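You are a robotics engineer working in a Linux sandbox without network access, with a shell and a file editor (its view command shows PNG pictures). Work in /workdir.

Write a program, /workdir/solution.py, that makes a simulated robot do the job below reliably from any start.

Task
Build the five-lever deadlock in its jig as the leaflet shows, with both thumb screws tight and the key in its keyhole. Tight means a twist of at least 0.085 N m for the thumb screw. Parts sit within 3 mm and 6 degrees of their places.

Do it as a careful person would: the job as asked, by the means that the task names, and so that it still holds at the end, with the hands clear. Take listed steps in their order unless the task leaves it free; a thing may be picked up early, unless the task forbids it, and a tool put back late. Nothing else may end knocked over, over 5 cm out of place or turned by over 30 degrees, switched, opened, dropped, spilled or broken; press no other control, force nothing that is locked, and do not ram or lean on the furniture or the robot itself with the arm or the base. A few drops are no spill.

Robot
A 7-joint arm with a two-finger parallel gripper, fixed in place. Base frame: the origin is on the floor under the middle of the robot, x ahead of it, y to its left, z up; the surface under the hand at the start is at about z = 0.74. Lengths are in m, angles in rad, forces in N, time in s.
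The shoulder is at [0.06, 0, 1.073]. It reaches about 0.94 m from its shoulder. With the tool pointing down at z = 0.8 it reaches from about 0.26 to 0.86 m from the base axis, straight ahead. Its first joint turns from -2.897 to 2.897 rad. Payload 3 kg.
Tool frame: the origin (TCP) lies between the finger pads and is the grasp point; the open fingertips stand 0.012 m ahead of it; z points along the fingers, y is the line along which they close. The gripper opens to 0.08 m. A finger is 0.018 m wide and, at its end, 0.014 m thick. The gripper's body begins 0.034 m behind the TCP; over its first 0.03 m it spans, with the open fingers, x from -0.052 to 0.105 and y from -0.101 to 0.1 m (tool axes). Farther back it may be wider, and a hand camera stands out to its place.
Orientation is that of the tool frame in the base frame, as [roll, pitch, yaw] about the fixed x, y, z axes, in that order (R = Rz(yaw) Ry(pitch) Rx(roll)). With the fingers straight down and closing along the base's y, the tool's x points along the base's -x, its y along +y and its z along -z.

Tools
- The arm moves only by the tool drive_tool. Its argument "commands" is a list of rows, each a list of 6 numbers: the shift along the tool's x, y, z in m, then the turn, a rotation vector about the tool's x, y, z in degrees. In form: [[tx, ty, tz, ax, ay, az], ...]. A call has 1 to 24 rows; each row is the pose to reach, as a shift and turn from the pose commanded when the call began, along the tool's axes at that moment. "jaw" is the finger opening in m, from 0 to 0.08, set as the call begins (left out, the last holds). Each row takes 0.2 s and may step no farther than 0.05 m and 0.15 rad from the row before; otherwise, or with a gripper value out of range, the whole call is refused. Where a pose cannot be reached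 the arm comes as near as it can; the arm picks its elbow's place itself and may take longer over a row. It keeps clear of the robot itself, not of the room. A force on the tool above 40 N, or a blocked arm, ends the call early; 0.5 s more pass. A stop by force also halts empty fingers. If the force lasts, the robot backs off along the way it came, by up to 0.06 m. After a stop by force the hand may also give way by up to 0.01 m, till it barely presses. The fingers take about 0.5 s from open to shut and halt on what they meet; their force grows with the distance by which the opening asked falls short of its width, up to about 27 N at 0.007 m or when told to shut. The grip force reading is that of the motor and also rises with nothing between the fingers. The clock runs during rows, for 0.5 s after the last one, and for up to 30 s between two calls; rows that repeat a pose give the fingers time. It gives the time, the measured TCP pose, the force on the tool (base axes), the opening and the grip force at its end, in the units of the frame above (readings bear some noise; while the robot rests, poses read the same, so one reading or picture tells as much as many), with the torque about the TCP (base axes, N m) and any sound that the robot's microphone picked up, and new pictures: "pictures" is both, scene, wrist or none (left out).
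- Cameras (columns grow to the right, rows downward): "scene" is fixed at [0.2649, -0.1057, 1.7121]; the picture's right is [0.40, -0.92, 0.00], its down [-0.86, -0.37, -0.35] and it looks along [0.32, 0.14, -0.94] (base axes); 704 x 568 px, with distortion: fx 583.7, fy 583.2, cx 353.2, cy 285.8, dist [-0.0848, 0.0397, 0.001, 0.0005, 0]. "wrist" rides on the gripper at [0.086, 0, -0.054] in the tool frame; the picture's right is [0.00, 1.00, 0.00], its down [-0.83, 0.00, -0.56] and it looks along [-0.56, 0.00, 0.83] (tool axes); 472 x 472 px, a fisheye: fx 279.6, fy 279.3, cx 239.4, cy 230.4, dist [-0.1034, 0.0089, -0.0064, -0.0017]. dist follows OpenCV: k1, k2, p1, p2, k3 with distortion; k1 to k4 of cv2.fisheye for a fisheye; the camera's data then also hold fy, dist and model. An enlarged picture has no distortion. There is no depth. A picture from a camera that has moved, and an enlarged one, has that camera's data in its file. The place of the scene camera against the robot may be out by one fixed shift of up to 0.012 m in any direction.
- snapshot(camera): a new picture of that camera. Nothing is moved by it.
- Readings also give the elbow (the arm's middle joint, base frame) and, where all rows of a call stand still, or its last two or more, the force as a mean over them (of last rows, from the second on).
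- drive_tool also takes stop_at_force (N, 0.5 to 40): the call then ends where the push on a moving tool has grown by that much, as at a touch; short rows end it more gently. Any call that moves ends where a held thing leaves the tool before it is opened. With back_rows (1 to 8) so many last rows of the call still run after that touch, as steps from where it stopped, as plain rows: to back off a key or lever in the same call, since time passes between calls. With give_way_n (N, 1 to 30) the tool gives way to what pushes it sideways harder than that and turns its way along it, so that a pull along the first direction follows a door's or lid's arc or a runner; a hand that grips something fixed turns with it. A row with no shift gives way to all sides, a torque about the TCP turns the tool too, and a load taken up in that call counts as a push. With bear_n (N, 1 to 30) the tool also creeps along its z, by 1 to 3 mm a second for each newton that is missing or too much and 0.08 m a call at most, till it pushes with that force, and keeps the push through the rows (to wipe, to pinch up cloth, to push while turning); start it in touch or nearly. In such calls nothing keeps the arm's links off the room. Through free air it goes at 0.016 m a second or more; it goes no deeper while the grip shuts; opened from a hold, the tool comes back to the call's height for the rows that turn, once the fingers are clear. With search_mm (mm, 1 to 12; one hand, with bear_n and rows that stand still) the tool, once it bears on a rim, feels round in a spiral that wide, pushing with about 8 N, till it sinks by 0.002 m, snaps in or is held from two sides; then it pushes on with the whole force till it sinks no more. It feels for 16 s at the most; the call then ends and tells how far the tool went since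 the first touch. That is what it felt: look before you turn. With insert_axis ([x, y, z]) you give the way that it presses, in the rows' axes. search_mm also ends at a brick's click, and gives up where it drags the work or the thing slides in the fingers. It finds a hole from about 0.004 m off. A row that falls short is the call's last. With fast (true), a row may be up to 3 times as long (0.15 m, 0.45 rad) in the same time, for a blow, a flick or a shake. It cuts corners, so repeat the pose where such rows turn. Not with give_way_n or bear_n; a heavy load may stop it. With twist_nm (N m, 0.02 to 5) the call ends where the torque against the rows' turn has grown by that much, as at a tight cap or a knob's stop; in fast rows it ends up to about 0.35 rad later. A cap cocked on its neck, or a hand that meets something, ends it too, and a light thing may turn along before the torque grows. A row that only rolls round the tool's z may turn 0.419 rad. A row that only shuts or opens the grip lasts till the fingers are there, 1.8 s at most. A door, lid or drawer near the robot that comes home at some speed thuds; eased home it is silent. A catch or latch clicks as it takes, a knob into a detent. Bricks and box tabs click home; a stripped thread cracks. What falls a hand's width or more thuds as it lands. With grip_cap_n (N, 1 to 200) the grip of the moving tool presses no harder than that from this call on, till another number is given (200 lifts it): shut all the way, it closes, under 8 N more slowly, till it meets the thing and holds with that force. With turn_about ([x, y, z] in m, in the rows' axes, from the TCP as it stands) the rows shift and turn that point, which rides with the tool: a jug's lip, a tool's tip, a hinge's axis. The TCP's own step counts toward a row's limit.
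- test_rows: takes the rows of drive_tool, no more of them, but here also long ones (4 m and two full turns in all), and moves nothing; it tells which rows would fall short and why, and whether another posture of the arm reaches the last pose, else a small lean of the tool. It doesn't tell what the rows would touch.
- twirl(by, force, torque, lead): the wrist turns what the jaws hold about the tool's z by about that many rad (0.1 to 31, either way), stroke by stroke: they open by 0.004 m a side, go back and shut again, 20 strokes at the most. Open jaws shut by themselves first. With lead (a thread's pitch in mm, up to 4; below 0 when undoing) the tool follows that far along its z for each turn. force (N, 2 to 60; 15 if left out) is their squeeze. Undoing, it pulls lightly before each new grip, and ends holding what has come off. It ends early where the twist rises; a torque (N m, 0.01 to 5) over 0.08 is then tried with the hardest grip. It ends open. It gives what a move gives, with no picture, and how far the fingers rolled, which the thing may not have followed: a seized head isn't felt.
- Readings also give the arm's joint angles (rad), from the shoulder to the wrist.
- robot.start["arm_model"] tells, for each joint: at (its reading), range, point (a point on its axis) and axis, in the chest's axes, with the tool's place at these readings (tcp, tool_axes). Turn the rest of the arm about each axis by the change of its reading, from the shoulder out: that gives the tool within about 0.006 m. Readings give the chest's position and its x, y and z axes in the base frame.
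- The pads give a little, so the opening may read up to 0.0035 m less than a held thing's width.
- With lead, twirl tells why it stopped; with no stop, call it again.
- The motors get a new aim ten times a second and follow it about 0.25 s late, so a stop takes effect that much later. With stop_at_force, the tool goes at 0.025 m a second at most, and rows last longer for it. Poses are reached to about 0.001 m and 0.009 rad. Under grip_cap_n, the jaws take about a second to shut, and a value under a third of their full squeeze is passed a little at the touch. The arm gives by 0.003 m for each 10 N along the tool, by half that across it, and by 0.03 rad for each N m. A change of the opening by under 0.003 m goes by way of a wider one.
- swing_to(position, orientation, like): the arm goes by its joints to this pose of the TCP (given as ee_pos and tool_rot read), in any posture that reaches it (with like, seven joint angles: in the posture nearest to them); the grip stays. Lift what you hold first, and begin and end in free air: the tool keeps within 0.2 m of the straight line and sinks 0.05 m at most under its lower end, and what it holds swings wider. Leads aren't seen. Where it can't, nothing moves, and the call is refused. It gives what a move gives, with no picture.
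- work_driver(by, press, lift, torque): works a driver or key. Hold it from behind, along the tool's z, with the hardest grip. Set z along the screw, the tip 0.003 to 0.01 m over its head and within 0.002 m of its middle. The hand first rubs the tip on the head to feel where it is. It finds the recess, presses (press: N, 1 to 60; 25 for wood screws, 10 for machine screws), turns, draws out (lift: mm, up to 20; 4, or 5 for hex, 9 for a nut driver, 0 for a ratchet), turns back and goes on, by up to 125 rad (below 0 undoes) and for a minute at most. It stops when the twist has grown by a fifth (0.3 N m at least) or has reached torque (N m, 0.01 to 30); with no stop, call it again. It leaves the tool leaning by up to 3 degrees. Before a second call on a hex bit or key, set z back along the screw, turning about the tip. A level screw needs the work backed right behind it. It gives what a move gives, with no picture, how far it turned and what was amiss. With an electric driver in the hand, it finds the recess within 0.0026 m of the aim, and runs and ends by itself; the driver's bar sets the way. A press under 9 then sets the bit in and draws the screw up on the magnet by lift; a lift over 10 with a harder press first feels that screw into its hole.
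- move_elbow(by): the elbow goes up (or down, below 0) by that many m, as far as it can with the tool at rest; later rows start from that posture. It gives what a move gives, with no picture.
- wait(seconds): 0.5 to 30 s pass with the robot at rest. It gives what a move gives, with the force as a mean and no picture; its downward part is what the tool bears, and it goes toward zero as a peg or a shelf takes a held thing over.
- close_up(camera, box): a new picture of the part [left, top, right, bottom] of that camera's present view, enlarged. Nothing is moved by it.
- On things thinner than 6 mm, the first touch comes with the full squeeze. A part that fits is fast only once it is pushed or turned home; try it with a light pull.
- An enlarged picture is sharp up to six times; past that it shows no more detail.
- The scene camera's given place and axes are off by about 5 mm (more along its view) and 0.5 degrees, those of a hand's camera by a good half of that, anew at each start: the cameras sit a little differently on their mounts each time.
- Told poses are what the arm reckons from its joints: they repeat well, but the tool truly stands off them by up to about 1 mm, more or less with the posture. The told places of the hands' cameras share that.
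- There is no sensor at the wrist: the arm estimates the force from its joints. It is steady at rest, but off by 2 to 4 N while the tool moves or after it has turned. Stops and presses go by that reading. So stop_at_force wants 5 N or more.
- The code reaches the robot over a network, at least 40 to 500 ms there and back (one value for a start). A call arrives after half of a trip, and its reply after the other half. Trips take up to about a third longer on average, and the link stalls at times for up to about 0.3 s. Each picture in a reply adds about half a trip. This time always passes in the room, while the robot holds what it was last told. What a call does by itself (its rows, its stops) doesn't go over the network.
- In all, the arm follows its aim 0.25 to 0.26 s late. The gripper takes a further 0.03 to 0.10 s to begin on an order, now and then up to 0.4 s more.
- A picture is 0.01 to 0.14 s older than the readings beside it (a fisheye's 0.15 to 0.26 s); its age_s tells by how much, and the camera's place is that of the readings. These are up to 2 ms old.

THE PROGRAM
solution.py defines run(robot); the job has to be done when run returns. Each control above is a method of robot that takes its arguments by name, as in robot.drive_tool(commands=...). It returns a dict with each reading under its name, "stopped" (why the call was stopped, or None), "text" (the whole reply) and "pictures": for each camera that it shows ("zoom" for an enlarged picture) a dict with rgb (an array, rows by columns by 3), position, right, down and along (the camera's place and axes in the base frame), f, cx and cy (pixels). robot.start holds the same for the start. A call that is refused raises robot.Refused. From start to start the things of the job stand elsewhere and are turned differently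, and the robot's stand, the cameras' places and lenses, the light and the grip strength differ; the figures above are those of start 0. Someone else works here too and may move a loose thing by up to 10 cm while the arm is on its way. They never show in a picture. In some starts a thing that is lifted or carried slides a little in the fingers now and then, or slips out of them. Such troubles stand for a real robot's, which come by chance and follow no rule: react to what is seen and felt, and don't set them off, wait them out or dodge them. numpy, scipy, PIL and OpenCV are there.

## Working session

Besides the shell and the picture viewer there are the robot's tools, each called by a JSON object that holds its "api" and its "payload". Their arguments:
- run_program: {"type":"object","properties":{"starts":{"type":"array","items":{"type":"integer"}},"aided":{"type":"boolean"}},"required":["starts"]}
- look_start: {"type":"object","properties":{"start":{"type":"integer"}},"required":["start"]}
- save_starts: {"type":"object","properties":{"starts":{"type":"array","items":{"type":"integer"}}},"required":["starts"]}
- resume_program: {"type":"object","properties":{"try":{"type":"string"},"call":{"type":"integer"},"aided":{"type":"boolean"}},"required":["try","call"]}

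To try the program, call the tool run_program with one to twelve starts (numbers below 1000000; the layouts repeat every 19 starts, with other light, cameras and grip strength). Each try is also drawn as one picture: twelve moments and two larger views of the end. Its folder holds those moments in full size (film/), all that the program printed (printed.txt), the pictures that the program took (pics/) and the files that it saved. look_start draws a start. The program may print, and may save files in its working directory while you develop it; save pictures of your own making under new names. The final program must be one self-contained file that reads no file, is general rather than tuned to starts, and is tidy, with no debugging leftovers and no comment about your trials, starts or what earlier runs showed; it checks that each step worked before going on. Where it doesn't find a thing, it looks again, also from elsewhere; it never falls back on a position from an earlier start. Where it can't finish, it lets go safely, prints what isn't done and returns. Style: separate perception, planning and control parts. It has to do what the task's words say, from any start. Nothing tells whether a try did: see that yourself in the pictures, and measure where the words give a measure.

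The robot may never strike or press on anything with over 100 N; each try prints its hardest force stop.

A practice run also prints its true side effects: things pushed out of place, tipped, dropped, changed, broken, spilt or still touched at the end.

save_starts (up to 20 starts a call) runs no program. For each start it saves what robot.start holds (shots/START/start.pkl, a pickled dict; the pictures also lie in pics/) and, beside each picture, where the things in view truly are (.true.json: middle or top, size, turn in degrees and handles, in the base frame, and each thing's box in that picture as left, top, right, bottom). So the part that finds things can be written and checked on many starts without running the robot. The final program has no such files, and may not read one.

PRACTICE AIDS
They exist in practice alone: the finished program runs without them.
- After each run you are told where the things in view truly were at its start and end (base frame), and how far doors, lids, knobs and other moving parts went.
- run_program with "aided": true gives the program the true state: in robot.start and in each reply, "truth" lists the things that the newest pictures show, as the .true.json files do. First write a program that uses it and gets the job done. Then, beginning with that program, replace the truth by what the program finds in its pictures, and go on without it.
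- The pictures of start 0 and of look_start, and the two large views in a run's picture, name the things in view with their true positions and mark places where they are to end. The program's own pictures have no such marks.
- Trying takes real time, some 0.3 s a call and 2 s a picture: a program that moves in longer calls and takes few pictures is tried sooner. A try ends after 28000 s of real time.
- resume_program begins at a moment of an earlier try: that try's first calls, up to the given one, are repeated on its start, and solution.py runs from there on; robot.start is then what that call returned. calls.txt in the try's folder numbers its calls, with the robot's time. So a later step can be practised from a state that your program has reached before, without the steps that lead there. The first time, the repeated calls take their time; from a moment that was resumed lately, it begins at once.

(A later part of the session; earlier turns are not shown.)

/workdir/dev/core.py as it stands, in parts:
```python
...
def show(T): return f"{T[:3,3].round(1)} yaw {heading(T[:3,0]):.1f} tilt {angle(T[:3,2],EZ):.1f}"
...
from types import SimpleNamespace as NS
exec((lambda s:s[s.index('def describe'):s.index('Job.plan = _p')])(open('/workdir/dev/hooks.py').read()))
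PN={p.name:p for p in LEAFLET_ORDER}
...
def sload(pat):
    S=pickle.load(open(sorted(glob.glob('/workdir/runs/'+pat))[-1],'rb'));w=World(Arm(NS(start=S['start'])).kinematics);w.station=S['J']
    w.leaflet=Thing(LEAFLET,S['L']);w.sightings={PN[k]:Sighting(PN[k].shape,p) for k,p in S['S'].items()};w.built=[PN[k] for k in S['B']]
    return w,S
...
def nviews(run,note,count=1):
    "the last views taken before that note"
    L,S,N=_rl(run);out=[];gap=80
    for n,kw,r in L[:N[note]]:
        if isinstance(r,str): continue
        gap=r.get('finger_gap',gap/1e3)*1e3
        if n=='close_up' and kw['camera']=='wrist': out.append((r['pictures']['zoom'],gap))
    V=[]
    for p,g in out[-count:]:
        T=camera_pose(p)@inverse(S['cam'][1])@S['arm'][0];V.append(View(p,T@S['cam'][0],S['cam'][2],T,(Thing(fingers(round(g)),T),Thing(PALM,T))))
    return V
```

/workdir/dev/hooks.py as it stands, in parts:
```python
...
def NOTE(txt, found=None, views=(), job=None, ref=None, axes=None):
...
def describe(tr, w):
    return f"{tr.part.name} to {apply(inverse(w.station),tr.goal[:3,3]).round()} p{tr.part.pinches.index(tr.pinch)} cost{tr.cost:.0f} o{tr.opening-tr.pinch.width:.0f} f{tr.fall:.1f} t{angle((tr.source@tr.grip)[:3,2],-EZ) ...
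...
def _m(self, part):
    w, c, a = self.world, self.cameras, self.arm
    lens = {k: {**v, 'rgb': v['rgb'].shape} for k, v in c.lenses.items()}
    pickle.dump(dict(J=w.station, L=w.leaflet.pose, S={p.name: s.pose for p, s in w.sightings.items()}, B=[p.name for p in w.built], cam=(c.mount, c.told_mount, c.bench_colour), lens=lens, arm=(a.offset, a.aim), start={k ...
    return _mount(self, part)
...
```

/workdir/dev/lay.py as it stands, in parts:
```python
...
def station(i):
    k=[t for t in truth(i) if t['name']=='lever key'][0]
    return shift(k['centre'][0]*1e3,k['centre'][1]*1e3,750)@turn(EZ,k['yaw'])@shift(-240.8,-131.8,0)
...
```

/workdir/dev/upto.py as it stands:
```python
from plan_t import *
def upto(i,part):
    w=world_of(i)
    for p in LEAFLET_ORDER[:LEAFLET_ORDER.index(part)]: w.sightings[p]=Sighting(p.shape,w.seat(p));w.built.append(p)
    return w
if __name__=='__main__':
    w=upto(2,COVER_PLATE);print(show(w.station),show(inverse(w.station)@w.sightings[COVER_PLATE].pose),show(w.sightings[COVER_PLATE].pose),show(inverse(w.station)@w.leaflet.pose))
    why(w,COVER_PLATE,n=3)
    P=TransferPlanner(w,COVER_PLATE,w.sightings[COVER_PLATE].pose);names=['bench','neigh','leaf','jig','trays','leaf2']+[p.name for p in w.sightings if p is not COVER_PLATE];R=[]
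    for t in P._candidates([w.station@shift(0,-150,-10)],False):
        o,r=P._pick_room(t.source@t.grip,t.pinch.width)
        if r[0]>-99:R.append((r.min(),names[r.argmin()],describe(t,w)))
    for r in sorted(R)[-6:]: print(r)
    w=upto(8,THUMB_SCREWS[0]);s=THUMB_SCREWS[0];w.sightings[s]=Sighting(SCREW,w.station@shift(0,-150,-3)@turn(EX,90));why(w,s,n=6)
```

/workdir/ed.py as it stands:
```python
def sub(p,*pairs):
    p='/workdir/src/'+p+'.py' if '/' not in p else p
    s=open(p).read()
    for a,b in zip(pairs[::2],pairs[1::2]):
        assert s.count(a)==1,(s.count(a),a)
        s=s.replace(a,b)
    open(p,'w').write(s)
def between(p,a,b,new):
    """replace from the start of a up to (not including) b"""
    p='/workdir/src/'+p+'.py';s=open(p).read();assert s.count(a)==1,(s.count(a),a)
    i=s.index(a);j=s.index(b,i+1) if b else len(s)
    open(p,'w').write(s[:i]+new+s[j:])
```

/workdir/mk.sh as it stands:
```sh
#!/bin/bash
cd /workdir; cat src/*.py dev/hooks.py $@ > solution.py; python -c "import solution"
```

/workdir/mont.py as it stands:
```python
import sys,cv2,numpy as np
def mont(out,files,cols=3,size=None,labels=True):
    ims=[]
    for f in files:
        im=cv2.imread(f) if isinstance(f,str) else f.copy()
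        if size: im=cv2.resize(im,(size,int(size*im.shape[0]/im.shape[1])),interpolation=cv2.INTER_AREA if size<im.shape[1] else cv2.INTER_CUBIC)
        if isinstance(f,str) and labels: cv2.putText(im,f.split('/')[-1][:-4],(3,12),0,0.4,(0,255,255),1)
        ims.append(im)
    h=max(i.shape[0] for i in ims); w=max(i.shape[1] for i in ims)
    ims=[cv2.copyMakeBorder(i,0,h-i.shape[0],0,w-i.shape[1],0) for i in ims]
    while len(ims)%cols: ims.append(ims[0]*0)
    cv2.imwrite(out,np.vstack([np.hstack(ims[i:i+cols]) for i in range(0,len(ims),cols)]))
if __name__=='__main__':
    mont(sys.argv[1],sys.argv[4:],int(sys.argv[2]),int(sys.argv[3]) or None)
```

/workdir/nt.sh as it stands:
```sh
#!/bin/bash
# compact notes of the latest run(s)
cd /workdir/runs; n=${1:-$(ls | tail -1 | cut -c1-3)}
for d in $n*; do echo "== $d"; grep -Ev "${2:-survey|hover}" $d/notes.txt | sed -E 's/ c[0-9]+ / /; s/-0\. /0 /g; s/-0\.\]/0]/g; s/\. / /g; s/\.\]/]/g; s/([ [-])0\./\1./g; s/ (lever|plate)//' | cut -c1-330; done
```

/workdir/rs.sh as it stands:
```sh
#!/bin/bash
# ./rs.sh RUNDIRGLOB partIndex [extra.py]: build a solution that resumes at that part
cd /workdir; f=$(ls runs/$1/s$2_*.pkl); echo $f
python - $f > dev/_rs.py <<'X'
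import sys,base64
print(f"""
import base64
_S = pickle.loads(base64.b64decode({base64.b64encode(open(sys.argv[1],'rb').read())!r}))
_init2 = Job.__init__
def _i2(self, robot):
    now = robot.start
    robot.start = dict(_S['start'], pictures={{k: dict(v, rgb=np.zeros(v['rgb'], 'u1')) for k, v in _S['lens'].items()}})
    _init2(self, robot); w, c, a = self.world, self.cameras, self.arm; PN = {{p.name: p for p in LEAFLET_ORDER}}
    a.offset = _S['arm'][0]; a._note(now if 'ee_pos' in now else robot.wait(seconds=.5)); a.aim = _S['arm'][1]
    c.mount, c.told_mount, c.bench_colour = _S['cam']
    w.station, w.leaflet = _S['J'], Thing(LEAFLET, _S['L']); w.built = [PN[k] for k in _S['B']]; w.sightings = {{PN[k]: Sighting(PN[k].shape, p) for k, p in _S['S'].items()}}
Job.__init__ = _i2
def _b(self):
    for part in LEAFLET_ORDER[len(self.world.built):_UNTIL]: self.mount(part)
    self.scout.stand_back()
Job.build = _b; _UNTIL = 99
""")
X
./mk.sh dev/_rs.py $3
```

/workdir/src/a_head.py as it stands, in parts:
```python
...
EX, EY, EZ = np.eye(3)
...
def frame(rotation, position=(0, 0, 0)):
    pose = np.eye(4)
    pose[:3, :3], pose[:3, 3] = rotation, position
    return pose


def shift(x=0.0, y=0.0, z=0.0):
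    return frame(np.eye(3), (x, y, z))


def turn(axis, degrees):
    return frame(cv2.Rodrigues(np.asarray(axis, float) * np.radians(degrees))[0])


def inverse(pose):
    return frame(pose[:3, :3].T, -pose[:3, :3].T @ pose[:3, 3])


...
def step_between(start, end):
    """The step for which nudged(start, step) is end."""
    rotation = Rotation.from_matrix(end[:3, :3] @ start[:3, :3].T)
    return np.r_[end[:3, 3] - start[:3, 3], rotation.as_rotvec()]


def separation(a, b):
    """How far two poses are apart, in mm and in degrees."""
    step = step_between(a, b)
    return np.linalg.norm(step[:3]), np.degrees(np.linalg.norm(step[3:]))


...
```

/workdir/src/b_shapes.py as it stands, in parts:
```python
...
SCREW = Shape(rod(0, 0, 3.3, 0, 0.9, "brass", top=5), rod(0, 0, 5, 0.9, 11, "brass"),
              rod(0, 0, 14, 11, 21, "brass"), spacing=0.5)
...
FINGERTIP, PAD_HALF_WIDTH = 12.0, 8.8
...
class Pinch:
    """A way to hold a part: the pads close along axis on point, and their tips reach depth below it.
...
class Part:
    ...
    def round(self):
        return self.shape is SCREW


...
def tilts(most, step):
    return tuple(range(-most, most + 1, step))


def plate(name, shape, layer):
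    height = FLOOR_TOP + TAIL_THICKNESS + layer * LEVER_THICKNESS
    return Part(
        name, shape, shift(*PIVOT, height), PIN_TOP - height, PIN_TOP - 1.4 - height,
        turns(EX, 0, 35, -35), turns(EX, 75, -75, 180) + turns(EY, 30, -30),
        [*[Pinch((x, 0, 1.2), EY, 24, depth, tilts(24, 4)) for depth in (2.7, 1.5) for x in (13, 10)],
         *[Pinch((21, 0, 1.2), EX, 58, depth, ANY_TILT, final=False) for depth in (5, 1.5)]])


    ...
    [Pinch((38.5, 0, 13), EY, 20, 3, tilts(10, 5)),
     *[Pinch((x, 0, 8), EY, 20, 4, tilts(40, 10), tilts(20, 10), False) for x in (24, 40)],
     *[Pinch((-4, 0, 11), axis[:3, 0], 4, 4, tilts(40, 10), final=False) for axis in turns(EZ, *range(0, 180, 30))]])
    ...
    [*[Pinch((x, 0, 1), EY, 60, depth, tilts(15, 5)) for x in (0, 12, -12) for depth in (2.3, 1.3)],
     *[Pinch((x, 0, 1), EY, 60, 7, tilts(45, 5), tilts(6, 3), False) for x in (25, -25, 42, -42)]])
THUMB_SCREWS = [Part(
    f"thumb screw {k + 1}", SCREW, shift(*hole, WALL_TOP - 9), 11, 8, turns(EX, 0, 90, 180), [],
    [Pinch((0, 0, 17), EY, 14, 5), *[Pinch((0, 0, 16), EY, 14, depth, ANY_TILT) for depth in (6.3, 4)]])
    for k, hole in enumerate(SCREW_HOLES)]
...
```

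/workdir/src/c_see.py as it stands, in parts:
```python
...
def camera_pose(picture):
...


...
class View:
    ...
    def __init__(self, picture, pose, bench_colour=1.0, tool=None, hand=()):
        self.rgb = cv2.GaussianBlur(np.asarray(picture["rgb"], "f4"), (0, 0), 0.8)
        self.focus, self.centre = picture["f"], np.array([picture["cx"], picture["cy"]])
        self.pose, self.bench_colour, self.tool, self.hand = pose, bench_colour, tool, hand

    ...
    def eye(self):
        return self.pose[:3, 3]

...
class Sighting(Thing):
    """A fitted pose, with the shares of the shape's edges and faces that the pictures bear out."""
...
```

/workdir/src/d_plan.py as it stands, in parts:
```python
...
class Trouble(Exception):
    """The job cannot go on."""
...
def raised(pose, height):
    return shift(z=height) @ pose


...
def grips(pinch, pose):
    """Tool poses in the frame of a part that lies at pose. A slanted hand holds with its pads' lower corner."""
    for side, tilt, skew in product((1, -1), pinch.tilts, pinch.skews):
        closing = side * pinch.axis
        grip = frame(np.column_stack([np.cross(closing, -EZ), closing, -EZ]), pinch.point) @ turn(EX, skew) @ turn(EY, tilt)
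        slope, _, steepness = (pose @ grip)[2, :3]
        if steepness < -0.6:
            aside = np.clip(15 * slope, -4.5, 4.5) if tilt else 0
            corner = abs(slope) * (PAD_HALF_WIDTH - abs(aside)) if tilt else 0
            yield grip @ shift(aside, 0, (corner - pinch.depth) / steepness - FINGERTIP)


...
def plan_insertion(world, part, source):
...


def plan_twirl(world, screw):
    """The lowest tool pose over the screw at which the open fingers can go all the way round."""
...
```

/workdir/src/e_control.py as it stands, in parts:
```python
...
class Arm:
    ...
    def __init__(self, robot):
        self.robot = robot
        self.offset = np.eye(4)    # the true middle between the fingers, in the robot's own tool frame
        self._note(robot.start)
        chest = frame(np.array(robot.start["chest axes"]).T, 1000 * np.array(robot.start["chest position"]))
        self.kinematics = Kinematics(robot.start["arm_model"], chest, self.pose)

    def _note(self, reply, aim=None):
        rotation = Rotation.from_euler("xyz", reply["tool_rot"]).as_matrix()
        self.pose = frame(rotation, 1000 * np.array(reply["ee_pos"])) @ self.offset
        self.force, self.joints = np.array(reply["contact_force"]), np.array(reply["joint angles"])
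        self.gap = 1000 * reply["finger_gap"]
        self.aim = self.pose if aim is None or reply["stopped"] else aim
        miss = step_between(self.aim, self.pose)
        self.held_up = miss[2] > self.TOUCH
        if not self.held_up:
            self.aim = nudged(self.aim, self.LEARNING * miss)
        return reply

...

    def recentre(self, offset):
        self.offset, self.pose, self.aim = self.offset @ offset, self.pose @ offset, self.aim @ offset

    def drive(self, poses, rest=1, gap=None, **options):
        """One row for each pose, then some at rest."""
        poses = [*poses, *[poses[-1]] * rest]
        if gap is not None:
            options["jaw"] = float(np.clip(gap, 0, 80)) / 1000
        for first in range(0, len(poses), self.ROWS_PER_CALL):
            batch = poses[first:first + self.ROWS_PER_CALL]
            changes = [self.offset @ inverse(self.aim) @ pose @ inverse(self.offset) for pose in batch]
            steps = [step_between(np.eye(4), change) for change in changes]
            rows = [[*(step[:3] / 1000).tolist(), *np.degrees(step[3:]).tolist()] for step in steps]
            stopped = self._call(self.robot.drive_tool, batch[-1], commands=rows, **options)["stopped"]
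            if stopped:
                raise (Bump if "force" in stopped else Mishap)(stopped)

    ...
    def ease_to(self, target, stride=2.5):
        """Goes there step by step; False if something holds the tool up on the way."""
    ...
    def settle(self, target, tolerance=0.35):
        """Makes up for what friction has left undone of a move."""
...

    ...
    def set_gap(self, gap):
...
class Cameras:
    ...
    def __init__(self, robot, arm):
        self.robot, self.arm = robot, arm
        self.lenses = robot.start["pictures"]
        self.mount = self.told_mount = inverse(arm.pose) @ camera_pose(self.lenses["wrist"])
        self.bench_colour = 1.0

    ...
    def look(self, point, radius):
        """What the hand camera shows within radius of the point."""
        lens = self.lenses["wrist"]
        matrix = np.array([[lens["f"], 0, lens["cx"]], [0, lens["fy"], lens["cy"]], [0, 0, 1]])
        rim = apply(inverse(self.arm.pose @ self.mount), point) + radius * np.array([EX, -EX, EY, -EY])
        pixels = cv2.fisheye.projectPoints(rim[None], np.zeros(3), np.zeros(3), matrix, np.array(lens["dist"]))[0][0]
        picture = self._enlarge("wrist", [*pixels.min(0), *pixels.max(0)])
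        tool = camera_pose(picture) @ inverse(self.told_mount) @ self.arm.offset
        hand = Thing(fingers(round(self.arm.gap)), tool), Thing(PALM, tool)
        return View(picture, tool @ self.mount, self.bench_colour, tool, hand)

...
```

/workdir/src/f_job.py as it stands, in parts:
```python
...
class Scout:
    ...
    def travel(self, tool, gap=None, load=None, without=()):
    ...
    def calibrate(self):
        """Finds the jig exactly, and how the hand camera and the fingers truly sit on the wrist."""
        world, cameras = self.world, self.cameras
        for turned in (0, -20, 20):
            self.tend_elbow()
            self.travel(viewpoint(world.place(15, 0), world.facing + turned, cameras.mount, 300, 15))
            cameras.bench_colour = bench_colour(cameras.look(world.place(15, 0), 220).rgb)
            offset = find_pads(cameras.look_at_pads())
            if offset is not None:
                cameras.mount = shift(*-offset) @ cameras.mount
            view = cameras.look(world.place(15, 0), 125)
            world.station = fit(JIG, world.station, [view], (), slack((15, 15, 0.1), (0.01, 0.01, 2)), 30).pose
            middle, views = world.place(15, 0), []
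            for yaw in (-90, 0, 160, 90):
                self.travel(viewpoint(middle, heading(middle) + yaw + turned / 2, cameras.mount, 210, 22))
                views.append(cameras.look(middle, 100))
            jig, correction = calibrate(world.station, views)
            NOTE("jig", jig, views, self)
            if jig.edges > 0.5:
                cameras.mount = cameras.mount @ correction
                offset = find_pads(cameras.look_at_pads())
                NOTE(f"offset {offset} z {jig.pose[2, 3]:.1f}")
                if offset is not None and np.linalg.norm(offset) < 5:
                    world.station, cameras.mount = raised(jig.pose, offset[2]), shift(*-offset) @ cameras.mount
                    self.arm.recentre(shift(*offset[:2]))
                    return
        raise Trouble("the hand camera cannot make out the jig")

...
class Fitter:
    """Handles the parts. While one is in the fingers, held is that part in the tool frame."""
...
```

```bash
cd /workdir; python - <<'E'
from ed import *
sub('c_see','np.array([picture["cx"], picture["cy"]])\n','np.array([picture["cx"], picture["cy"]]) - 0.5\n')
sub('e_control','''        self.offset = np.eye(4)    # the true middle between the fingers, in the robot's own tool frame
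''','',' @ self.offset\n        self.force','\n        self.force','''    def recentre(self, offset):
        self.offset, self.pose, self.aim = self.offset @ offset, self.pose @ offset, self.aim @ offset

''','','''            changes = [self.offset @ inverse(self.aim) @ pose @ inverse(self.offset) for pose in batch]
            steps = [step_between(np.eye(4), change) for change in changes]
''','''            steps = [step_between(np.eye(4), inverse(self.aim) @ pose) for pose in batch]
''','self.mount = self.told_mount = ','self.mount = ','tool = camera_pose(picture) @ inverse(self.told_mount) @ self.arm.offset','tool = self.arm.pose')
sub('f_job','''                    self.arm.recentre(shift(*offset[:2]))
''','','np.linalg.norm(offset) < 5','np.linalg.norm(offset * (1, 1, 0.3)) < 1.5')
sub('b_shapes','60, 7, tilts(45, 5), tilts(6, 3), False) for x in (25, -25, 42, -42)','60, 5.5, tilts(45, 5), tilts(6, 3), False) for x in (25, -25, 43, -43)')
sub('dev/hooks.py','cam=(c.mount, c.told_mount, c.bench_colour)','cam=(c.mount, None, c.bench_colour)','arm=(a.offset, a.aim)','arm=(None, a.aim)')
sub('dev/core.py',"gap/1e3)*1e3\n","gap/1e3)*1e3\n        if 'ee_pos' in r: T=frame(Rotation.from_euler('xyz',r['tool_rot']).as_matrix(),1000*np.array(r['ee_pos']))\n","['zoom'],gap))","['zoom'],gap,T))","for p,g in out[-count:]","for p,g,T in out[-count:]","T=camera_pose(p)@inverse(S['cam'][1])@S['arm'][0];","")
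E
cd dev; cat > q.py <<'E'
from upto import *
s=THUMB_SCREWS[0]
for i in (8,16):
 for s in THUMB_SCREWS:
  w=upto(i,s);print(show(w.station));s.fall=12
  for yaw in range(0,360,45):
    w.sightings[s]=Sighting(SCREW,w.station@shift(0,-150,-3)@turn(EZ,yaw)@turn(EX,90));t0=time.time();t=plan_insertion(w,s,w.sightings[s].pose);print(yaw,t and describe(t,w)[34:],f'{time.time()-t0:.1f}s',end=' | ')
  print()
E
python q.py
```

```text
[372.2 627.4 750.2] yaw -45.0 tilt 0.0
0 p2 cost22 o14 f10.1 t45/45 y180/30  2.0s | 45 p1 cost22 o14 f10.4 t25/65 y45/110  0.7s | 90 p2 cost22 o14 f10.1 t45/45 y-90/30  2.0s | 135 None 1.8s | 180 p2 cost20 o14 f10.1 t45/45 y-0/30  1.7s | 225 None 1.8s | 270 p2 cost20 o14 f10.1 t45/45 y90/30  1.3s | 315 p2 cost21 o14 f10.1 t45/45 y135/30  1.3s | 
[372.2 627.4 750.2] yaw -45.0 tilt 0.0
0 p1 cost23 o14 f10.7 t20/70 y0/150  1.6s | 45 p1 cost23 o14 f10.7 t20/70 y45/150  0.8s | 90 p1 cost23 o14 f10.7 t20/70 y90/150  1.8s | 135 p2 cost25 o14 f9.6 t20/70 y135/150  1.6s | 180 None 1.5s | 225 p1 cost27 o14 f10.7 t20/70 y225/150  1.5s | 270 None 1.1s | 315 None 1.1s | 
[406.9 522.8 750.5] yaw -44.9 tilt 0.0
0 None 0.7s | 45 p1 cost21 o14 f10.4 t25/65 y45/90  0.7s | 90 p1 cost21 o14 f10.4 t25/65 y90/90  1.7s | 135 None 1.6s | 180 p2 cost20 o14 f10.1 t45/45 y0/30  1.4s | 225 None 1.5s | 270 p2 cost21 o14 f10.1 t45/45 y90/30  1.0s | 315 p2 cost21 o14 f10.1 t45/45 y135/30  1.0s | 
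[406.9 522.8 750.5] yaw -44.9 tilt 0.0
0 p1 cost23 o14 f10.7 t20/70 y0/150  0.6s | 45 p1 cost23 o14 f10.3 t25/65 y45/-70  0.7s | 90 p2 cost20 o14 f10.1 t45/45 y-90/30  1.6s | 135 p1 cost26 o14 f10.7 t20/70 y135/150  1.4s | 180 p2 cost19 o14 f10.1 t45/45 y0/30  1.3s | 225 p1 cost28 o14 f10.7 t20/70 y225/150  1.4s | 270 p2 cost19 o14 f10.1 t45/45 y90/30  1.0s | 315 p2 cost20 o14 f10.1 t45/45 y135/30  0.9s | 
```

```bash
cd /workdir; python - <<'E'
from ed import *
sub('b_shapes','Pinch((0, 0, 16), EY, 14, depth','Pinch((0, 0, 18.5), EY, 14, depth')
sub('./rs.sh',"a.offset = _S['arm'][0]; ","","c.mount, c.told_mount, c.bench","c.mount, _, c.bench")
E
cat > dev/x3.py <<'E'

def _t(self, screw):
    arm = self.arm
    tool = plan_twirl(self.world, screw)
    self.travel(raised(tool, 18), gap=24)
    arm.ease_to(tool)
    for k in range(30):
        grip = k not in (3, 4, 28, 29)
        arm.settle(tool, .5)
        if grip: arm.drive([arm.aim], rest=5, gap=0, grip_cap_n=200 if k > 21 or k in (8, 9, 10) else 20)
        T = [_LOG[-1][2]['wrist_torque'][2]]; Y = []
        for a, b in ((0, 50), (50, 100), (100, 150)):
            arm.drive([tool @ turn(EZ, d) for d in np.linspace(a, b, 5)[1:]], rest=3); r = _LOG[-1][2]
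            T.append(r['wrist_torque'][2]); Y.append(round(np.degrees(step_between(tool @ turn(EZ, b), arm.pose)[5]), 2).item())
        NOTE(f"stroke {k} {T} {Y} g{r['grip_force']}", None, [], self, tool @ turn(EZ, 150))
        arm.set_gap(24)
        arm.drive([tool @ turn(EZ, d) for d in np.linspace(150, 0, 9)[1:]])
    raise Trouble('end')
Fitter.tighten = _t
E
./mk.sh dev/x3.py
```

```text
(no output)
```

{"api": "run_program", "payload": {"starts": [22], "aided": true}}

```text
start 22: the program ran to its end; ended at 626 s after 400 calls; force stops 0; side effects: none; picture: runs/017_start22/film.png
truly, at the start (base frame, m): lock case middle [0.512, 0.144, 0.76], turned -125.0 degrees; bolt keep middle [0.495, -0.034, 0.75], turned -37.0 degrees; dead bolt middle [0.626, 0.161, 0.757], turned 62.0 degrees; red lever middle [0.628, -0.249, 0.759], turned -90.0 degrees; white lever middle [0.568, -0.174, 0.759], turned -89.0 degrees; blue lever middle [0.69, -0.249, 0.759], turned -90.0 degrees; black lever middle [0.566, -0.249, 0.759], turned -90.0 degrees; green lever middle [0.622, -0.167, 0.759], turned -87.0 degrees; spacer plate middle [0.688, -0.173, 0.759], turned -90.0 degrees; cover plate middle [0.708, 0.166, 0.759], turned -90.0 degrees; lever key middle [0.736, -0.257, 0.784], turned -90.0 degrees; thumb screw middle [0.485, 0.05, 0.75], turned -50.0 degrees; thumb screw middle [0.646, 0.077, 0.758], turned 77.0 degrees; rivet middle [0.576, 0.295, 0.765], turned -90.0 degrees; rivet middle [0.624, 0.295, 0.765], turned -90.0 degrees
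truly, at the end (base frame, m): lock case middle [0.606, -0.018, 0.763], turned -90.0 degrees; bolt keep middle [0.606, -0.085, 0.76], turned -90.0 degrees; dead bolt middle [0.612, -0.033, 0.761], turned -90.0 degrees; red lever middle [0.614, -0.012, 0.757], turned -91.0 degrees; white lever middle [0.614, -0.013, 0.759], turned -90.0 degrees; blue lever middle [0.614, -0.013, 0.761], turned -90.0 degrees; black lever middle [0.614, -0.013, 0.764], turned -90.0 degrees; green lever middle [0.614, -0.013, 0.766], turned -90.0 degrees; spacer plate middle [0.612, -0.012, 0.769], turned -90.0 degrees; cover plate middle [0.684, 0.131, 0.757], turned -90.0 degrees; lever key middle [0.736, -0.257, 0.784], turned -90.0 degrees; thumb screw middle [0.485, 0.05, 0.75], turned -50.0 degrees; thumb screw middle [0.646, 0.077, 0.758], turned 77.0 degrees; rivet middle [0.624, 0.295, 0.765], turned -90.0 degrees; rivet middle [0.576, 0.295, 0.765], turned -90.0 degrees; shackle middle [0.662, 0.366, 0.78], turned -90.0 degrees
f, part)
  File "solution.py", line 1807, in mount
    if self.advance(part):
       ~~~~~~~~~~~~^^^^^^
  File "solution.py", line 1800, in advance
    action, transfer = self.plan(part)
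                       ~~~~~~~~~^^^^^^
  File "solution.py", line 1891, in _p
    r = _plan(self, part, *a); tr = r[-1] if isinstance(r, tuple) else r
  File "solution.py", line 1787, in plan
    raise Trouble(f"the hand cannot get at the {mover.name}")
<run_path>.Trouble: the hand cannot get at the cover plate

sim 625 s, cpu 68 s, 400 calls
```

```bash
cd /workdir && ./nt.sh 017 "survey|hover|in hand|gripped|above|inspect|base|PLAN|seat" | cut -c1-130 | sed -E '/stroke/s/\]\[[^]]*\] F/] F/; s/ gap.*//'
```

```text
== 017_start22
1 jig e0.75 f0.92 [-1.3 0 -.3] y-.1 t0.0
2 offset [-.4 .5 .5] z 749.7
24 down .0 False err[-.5 .2 .4][-.1 .2 .1] F[0 .4 -1]
36 down .0 False err[-.3 .2 .1][0 -.1 0] F[-.5 2.5 -.5]
48 down 11.0 False err[-.1 -.1 11][.1 0 -.1] F[-.5 2.8 -2.6]
60 down 18.9 False err[.5 -.3 19.4][-.1 0 .1] F[.4 -1.1 .2]
72 down 16.1 False err[.2 .2 16.4][.1 -.2 .1] F[2.1 .1 .1]
84 down 14.6 False err[.2 -.2 14.6][-.3 .3 .2] F[.1 -1.5 -1]
96 down 10.7 False err[.1 -.2 11.2][0 -.1 .1] F[3.2 -.6 1]
108 down 9.2 False err[0 .2 8.9][.1 0 .1] F[1.7 -1.7 .1]
120 down 7.1 False err[.2 -.3 7.1][-.1 -.1 0] F[2.2 -1.1 1.7]
129 STOPPED drive_tool stopped in row 5: the held thing left the tool; the commanded pose is F[-1.6, -1.0, .4]
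130 MISHAP stopped in row 5: the held thing left the tool; the commanded pose is now the measured one
```

```bash
cd /workdir && ./nt.sh 017 | tail -3; cd dev; cat > q.py <<'E'
from core import *
w,S=sload('017*/s09*');v=nviews('017*',131,2)
import re
l=[l for l in open('../runs/017_start22/notes.txt') if 'inspect cover' in l][-1];print(l)
n=int(l.split()[0]);mont('../pics/a.png',[f'../runs/017_start22/n{n:03d}_{k}.jpg' for k in (0,1)],2)
E
python q.py
```

```text
129 STOPPED drive_tool stopped in row 5: the held thing left the tool; the commanded pose is F[-1.6, -1.0, .4]
130 MISHAP stopped in row 5: the held thing left the tool; the commanded pose is now the measured one
131 inspect cover e0.87 f0.98 [-149.8 77.4 6.2] y0.1 t14.9
131 c400 inspect cover plate e0.87 f0.98 [-149.8 77.4 6.2] y0.1 t14.9
```

View /workdir/pics/a.png

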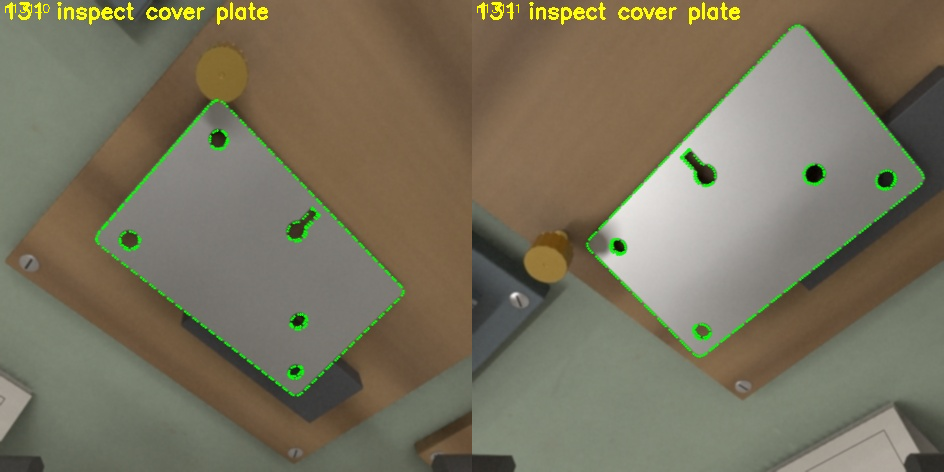

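```bash
cd /workdir; python - <<'E'
from ed import *
sub('d_plan','''            yield grip @ shift(aside, 0, (corner - pinch.depth) / steepness - FINGERTIP)''','''            lower_side = abs(np.sin(np.radians(skew))) * pinch.width / 2
            yield grip @ shift(aside, 0, (corner - pinch.depth) / steepness + lower_side - FINGERTIP)''')
sub('b_shapes','''*[Pinch((x, 0, 1), EY, 60, 5.5, tilts(45, 5), tilts(6, 3), False) for x in (25, -25, 43, -43)]])''',
'''*[Pinch((x, 0, 1), EY, 60, depth, tilts(45, 5), tilts(15, 3), False)
       for x in (0, 25, -25, 43, -43) for depth in (2.3, 1.3)]])''',
'EY, 20, 4, tilts(40, 10), tilts(20, 10), False)','EY, 20, 2, tilts(40, 10), tilts(20, 10), False)',
'''for depth in (5, 1.5)]])''','''for depth in (5, 1.5)],
         *[Pinch((x, 0, 1.2), EY, 24, 1.5, tilts(40, 5), tilts(30, 5), False) for x in (13, 42)],
         Pinch((21, 0, 1.2), EX, 58, 1.5, tilts(40, 5), tilts(15, 3), False)])''')
sub('./rs.sh',"a.aim = _S['arm'][1]","a.aim = _S['arm'][1] if separation(_S['arm'][1], a.pose)[0] < 2 else a.pose")
E
./rs.sh 017_start22 09 dev/x3.py
```

```text
runs/017_start22/s09_376.pkl
```

{"api": "resume_program", "payload": {"try": "017_start22", "call": 400}}

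```text
start 22: the program ran to its end; ended at 1410 s after 414 calls; force stops 0; side effects: none; picture: runs/018_start22/film.png
truly, at the start (base frame, m): lock case middle [0.512, 0.144, 0.76], turned -125.0 degrees; bolt keep middle [0.495, -0.034, 0.75], turned -37.0 degrees; dead bolt middle [0.626, 0.161, 0.757], turned 62.0 degrees; red lever middle [0.628, -0.249, 0.759], turned -90.0 degrees; white lever middle [0.568, -0.174, 0.759], turned -89.0 degrees; blue lever middle [0.69, -0.249, 0.759], turned -90.0 degrees; black lever middle [0.566, -0.249, 0.759], turned -90.0 degrees; green lever middle [0.622, -0.167, 0.759], turned -87.0 degrees; spacer plate middle [0.688, -0.173, 0.759], turned -90.0 degrees; cover plate middle [0.708, 0.166, 0.759], turned -90.0 degrees; lever key middle [0.736, -0.257, 0.784], turned -90.0 degrees; thumb screw middle [0.485, 0.05, 0.75], turned -50.0 degrees; thumb screw middle [0.646, 0.077, 0.758], turned 77.0 degrees; rivet middle [0.576, 0.295, 0.765], turned -90.0 degrees; rivet middle [0.624, 0.295, 0.765], turned -90.0 degrees
truly, at the end (base frame, m): lock case middle [0.606, -0.018, 0.763], turned -91.0 degrees; bolt keep middle [0.606, -0.085, 0.76], turned -89.0 degrees; dead bolt middle [0.612, -0.034, 0.761], turned -91.0 degrees; spacer plate middle [0.611, -0.014, 0.769], turned -92.0 degrees; cover plate middle [0.605, -0.018, 0.772], turned -91.0 degrees; lever key middle [0.736, -0.257, 0.784], turned -90.0 degrees; thumb screw middle [0.628, 0.022, 0.772], turned -77.0 degrees; thumb screw middle [0.646, 0.077, 0.758], turned 77.0 degrees; rivet middle [0.624, 0.295, 0.765], turned -90.0 degrees; rivet middle [0.576, 0.295, 0.765], turned -90.0 degrees; deadlock leaflet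 middle [0.893, -0.103, 0.873], turned -93.0 degrees; locking bar middle [0.576, 0.343, 0.76], turned -90.0 degrees; shackle middle [0.662, 0.366, 0.78], turned -90.0 degrees; lock cylinder middle [0.576, 0.391, 0.758], turned -90.0 degrees; face cap middle [0.496, -0.364, 0.753], turned -90.0 degrees; detent ring middle [0.426, -0.352, 0.752], turned -90.0 degrees
 in LEAFLET_ORDER[len(self.world.built):_UNTIL]: self.mount(part)
                                                             ~~~~~~~~~~^^^^^^
  File "solution.py", line 1907, in _m
    return _mount(self, part)
  File "solution.py", line 1811, in mount
    if self.advance(part):
       ~~~~~~~~~~~~^^^^^^
  File "solution.py", line 1798, in advance
    self.fitter.tighten(part)
    ~~~~~~~~~~~~~~~~~~~^^^^^^
  File "solution.py", line 1943, in _t
    raise Trouble('end')
<run_path>.Trouble: end

sim 1410 s, cpu 85 s, 414 calls
```

```bash
cd /workdir && ./nt.sh "" "survey|hover|above|base|seat" | cut -c1-130 | sed -E '/stroke/s/\]\[[^]]*\] F/] F/; /stroke/s/ gap.*//'
```

```text
== 018_start22
1 inspect cover e0.81 f0.94 [-149.5 77.6 6.3] y0.2 t14.4
2 PLAN cover to [-150 -180 -4] p9 cost22 o9 f1.6 t5/5 y90/90
4 gripped err[-1 4.6 13.3][-.5 .5 .3] F[.1 2.2 22.8] gap 26.2
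5 MISHAP the fingers have missed the cover
6 inspect cover e0.86 f0.99 [-163.8 42.6 -1.5] y-12.1 t0.3
7 PLAN cover to [-175 -180 -10] p9 cost14 o14 f1.7 t0/0 y78/90
9 gripped err[-.3 -.2 0][-.2 .2 -.2] F[.7 -.4 .8] gap 59.2
10 in hand cover e0.60 f0.77 d[2.3 .1 9.9][-.4 17.3 .3]
11 STOPPED drive_tool stopped in row 2: the held thing left the tool; the commanded pose is F[.1, -.6, 2.9]
12 MISHAP stopped in row 2: the held thing left the tool; the commanded pose is now the measured one
13 inspect cover e0.80 f0.99 [-173.5 -181.4 -9.7] y0.6 t0.1
14 PLAN cover to [0 0 21] p1 cost7 o14 f0.0 t0/0 y91/90
16 gripped err[-.2 .1 0][0 -.1 .1] F[1.2 -1.3 1.7] gap 59.2
17 in hand cover e0.66 f0.92 d[.2 0 -.4][.1 -.1 -.1]
18 STOPPED drive_tool stopped in row 11: the held thing left the tool; the commanded pose is F[-1.5, -1.5, 1.7]
19 MISHAP stopped in row 11: the held thing left the tool; the commanded pose is now the measured one
20 inspect cover e0.01 f0.00 [-63.9 -74 -12.4] y4.4 t1.4
21 around cover e0.82 f0.99 [-135.4 -141.7 -10.1] y0.8 t0.8
22 inspect cover e0.74 f0.98 [-135.2 -141.5 -9.6] y0.8 t0.3
23 PLAN cover to [0 0 21] p1 cost8 o14 f0.0 t0/0 y91/90
25 MISHAP the cover is no longer where it was
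26 inspect cover e0.91 f0.97 [-143.1 -221.2 -9.6] y10.4 t0.4
27 PLAN cover to [0 0 21] p1 cost8 o14 f0.0 t0/0 y100/90
29 gripped err[.3 -.7 -.1][.2 .1 -.1] F[-.9 -1.3 2.2] gap 59.2
30 in hand cover e0.65 f0.95 d[-.7 .2 -.2][.3 -.2 0]
31 in hand cover e0.69 f0.94 d[.1 0 -.1][0 0 0]
34 down .0 False err[.2 -.4 .4][.1 0 -.1] F[1 -1.3 .9] gap 59.2
35 in hand cover e0.70 f0.96 d[.1 0 -.1][0 0 0]
36 inspect cover e0.81 f1.00 [0 -.9 21.7] y-.1 t0.3
38 inspect thumb screw 1 e0.72 f0.98 [-67.9 -120.9 -11] y88.8 t1.0
39 PLAN thumb screw 1 to [-41 21 12] p0 cost4 o14 f1.1 t1/0 y29/30
41 gripped err[0 0 0][.2 -.1 .1] F[.7 .6 .8] gap 12.9
42 in hand thumb screw 1 e0.84 f0.98 d[.7 -.1 -1.4][.5 1.3 0]
43 in hand thumb screw 1 e0.88 f0.99 d[0 0 0][.1 0 0]
46 down 2.4 True err[0 .5 4.4][0 .1 -.1] F[.4 1.1 6.3] gap 12.9
47 in hand thumb screw 1 e0.87 f0.98 d[.5 0 -.3][0 .8 0]
48 inspect thumb screw 1 e0.70 f0.91 [-40.8 21.4 15.9] y87.6 t1.1
49 stroke 0 [.46, .31, .05, -.05] [.19, -.0, .19] g19.9 err[0 -.1 -.3] F[1.3 -.6 -1.8]
50 stroke 1 [.22, .23, .11, -.1] [-.22, -.18, -.04] g19.8 err[.5 -.1 0] F[-2.2 4 -1.1]
51 stroke 2 [.24, .32, .23, -.1] [-.1, .11, .02] g19.1 err[.5 .3 -.1] F[1.3 4.4 -.2]
52 stroke 3 [.29, .27, .09, -.05] [-.1, .11, -.21] g0.1 err[-.3 .7 .4] F[-.9 1.8 -1.5]
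53 stroke 4 [.25, .2, .06, -.18] [.19, -.12, -.03] g0.1 err[0 -.5 .1] F[.8 .9 -.7]
54 stroke 5 [.22, .19, .02, -.02] [.13, .11, .08] g19.2 err[.3 .4 -.1] F[1 -.6 -.8]
55 stroke 6 [.24, .2, .11, .03] [-.22, .11, -.03] g19.1 err[0 .2 -.1] F[-1 4.5 -.6]
56 stroke 7 [.34, .21, .04, -.18] [.13, -.18, .02] g19.2 err[.1 -.3 .3] F[-.5 -.3 -1.4]
57 stroke 8 [.31, .1, .14, -.11] [.13, -.18, -.21] g32.9 err[-.1 .3 -.3] F[1.4 3.1 -.5]
58 stroke 9 [.39, .17, .03, -.11] [.01, .11, .08] g33.6 err[-.1 .3 .5] F[-1 .6 -2]
59 stroke 10 [.35, .12, .15, -.13] [.01, -.01, -.09] g33.2 err[.5 .4 0] F[-1 .5 -.4]
60 stroke 11 [.17, .13, .04, .02] [.13, -.18, .08] g18.3 err[-.2 0 -.1] F[-.3 4.6 -.9]
61 stroke 12 [.29, .16, .15, .07] [-.22, -.12, -.09] g17.7 err[.1 .4 .3] F[-1.3 -.8 -.4]
62 stroke 13 [.31, .12, -.03, -.1] [-.22, -.12, -.21] g19.3 err[.3 .5 .1] F[2.1 2.6 -.6]
63 stroke 14 [.32, .15, .07, -.1] [-.1, .11, .08] g19.5 err[.2 .1 .3] F[-.3 1.8 -.6]
64 stroke 15 [.37, .3, .05, -.09] [.01, -.12, .02] g18.9 err[.3 .4 -.3] F[0 3.5 1.1]
65 stroke 16 [.36, .35, .1, -.05] [.19, .22, -.38] g20.4 err[-.7 -.4 .1] F[-3.4 .7 0]
66 stroke 17 [.29, .18, .14, -.07] [-.22, -.01, -.21] g19.8 err[-1.2 .1 0] F[-3 1.5 -.9]
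67 stroke 18 [.31, .18, .14, -.1] [-.1, -.0, -.49] g19.2 err[-.7 -.2 -.4] F[-4.5 1.9 -.9]
68 stroke 19 [.34, .14, .06, -.1] [.01, .11, -.03] g19.0 err[-1 -.5 -.1] F[-3.6 -.2 1.2]
69 stroke 20 [.34, .23, .18, .05] [.13, -.01, .02] g18.8 err[-1.2 0 .2] F[-1.8 2.4 0]
70 stroke 21 [.39, .35, .16, -.06] [-.04, -.01, -.21] g18.6 err[-.6 -.3 .2] F[-2.8 -.9 -1]
71 stroke 22 [.29, .08, .03, -.12] [.3, .28, .14] g32.8 err[-.7 .7 .3] F[-1.8 1.1 -1.2]
72 stroke 23 [.36, .21, .09, -.03] [-.1, -.12, -.21] g33.1 err[-.9 .4 .3] F[-3 3.4 -.5]
73 stroke 24 [.33, .19, .14, .03] [-.16, .22, -.38] g33.0 err[-.9 .1 .2] F[-2.8 2 0]
74 stroke 25 [.18, .21, .24, -.06] [-.27, -.12, -.21] g32.1 err[-1.3 -.3 .2] F[-5.8 2.2 -.4]
75 stroke 26 [.29, .3, .2, .04] [-.21, .22, .02] g32.9 err[-.8 .5 0] F[-3.3 2.8 -.6]
76 stroke 27 [.5, .1, .02, .07] [-.22, -.01, .02] g32.3 err[-1.1 .1 .1] F[-3.4 2.9 -.5]
77 stroke 28 [.37, .36, .18, .04] [.24, .22, .08] g0.2 err[-.4 0 .1] F[-1.3 -.4 -1]
78 stroke 29 [.24, .18, .22, -.02] [-.22, .11, -.09] g0.0 err[-.2 .1 -.2] F[-1.5 .1 -1.1]
```

```bash
cd /workdir && ls && wc -l src/*.py dev/*.py && cat mk.sh rs.sh nt.sh ed.py
```

```text
data
dev
ed.py
mk.sh
mont.py
nt.sh
pics
rs.sh
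runs
shots
solution.py
src
start0
   369 src/a_head.py
   204 src/b_shapes.py
   410 src/c_see.py
   361 src/d_plan.py
   147 src/e_control.py
   346 src/f_job.py
    17 dev/_rs.py
    53 dev/base0.py
    42 dev/cal0.py
    30 dev/col.py
    60 dev/core.py
    64 dev/core1.py
    28 dev/fit1.py
    21 dev/fit2.py
    35 dev/fit3.py
    43 dev/fit4.py
    71 dev/hooks.py
    22 dev/lay.py
    41 dev/meas.py
    36 dev/plan_t.py
     5 dev/q.py
    10 dev/show.py
    19 dev/t.py
    14 dev/upto.py
    34 dev/x1.py
    31 dev/x2.py
    19 dev/x3.py
  2532 total
#!/bin/bash
cd /workdir; cat src/*.py dev/hooks.py $@ > solution.py; python -c "import solution"
#!/bin/bash
# ./rs.sh RUNDIRGLOB partIndex [extra.py]: build a solution that resumes at that part
cd /workdir; f=$(ls runs/$1/s$2_*.pkl); echo $f
python - $f > dev/_rs.py <<'X'
import sys,base64
print(f"""
import base64
_S = pickle.loads(base64.b64decode({base64.b64encode(open(sys.argv[1],'rb').read())!r}))
_init2 = Job.__init__
def _i2(self, robot):
    now = robot.start
    robot.start = dict(_S['start'], pictures={{k: dict(v, rgb=np.zeros(v['rgb'], 'u1')) for k, v in _S['lens'].items()}})
    _init2(self, robot); w, c, a = self.world, self.cameras, self.arm; PN = {{p.name: p for p in LEAFLET_ORDER}}
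    a._note(now if 'ee_pos' in now else robot.wait(seconds=.5)); a.aim = _S['arm'][1] if separation(_S['arm'][1], a.pose)[0] < 2 else a.pose
    c.mount, _, c.bench_colour = _S['cam']
    w.station, w.leaflet = _S['J'], Thing(LEAFLET, _S['L']); w.built = [PN[k] for k in _S['B']]; w.sightings = {{PN[k]: Sighting(PN[k].shape, p) for k, p in _S['S'].items()}}
Job.__init__ = _i2
def _b(self):
    for part in LEAFLET_ORDER[len(self.world.built):_UNTIL]: self.mount(part)
    self.scout.stand_back()
Job.build = _b; _UNTIL = 99
""")
X
./mk.sh dev/_rs.py $3
#!/bin/bash
# compact notes of the latest run(s)
cd /workdir/runs; n=${1:-$(ls | tail -1 | cut -c1-3)}
for d in $n*; do echo "== $d"; grep -Ev "${2:-survey|hover}" $d/notes.txt | sed -E 's/ c[0-9]+ / /; s/-0\. /0 /g; s/-0\.\]/0]/g; s/\. / /g; s/\.\]/]/g; s/([ [-])0\./\1./g; s/ (lever|plate)//' | cut -c1-330; done
def sub(p,*pairs):
    p='/workdir/src/'+p+'.py' if '/' not in p else p
    s=open(p).read()
    for a,b in zip(pairs[::2],pairs[1::2]):
        assert s.count(a)==1,(s.count(a),a)
        s=s.replace(a,b)
    open(p,'w').write(s)
def between(p,a,b,new):
    """replace from the start of a up to (not including) b"""
    p='/workdir/src/'+p+'.py';s=open(p).read();assert s.count(a)==1,(s.count(a),a)
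    i=s.index(a);j=s.index(b,i+1) if b else len(s)
    open(p,'w').write(s[:i]+new+s[j:])
```

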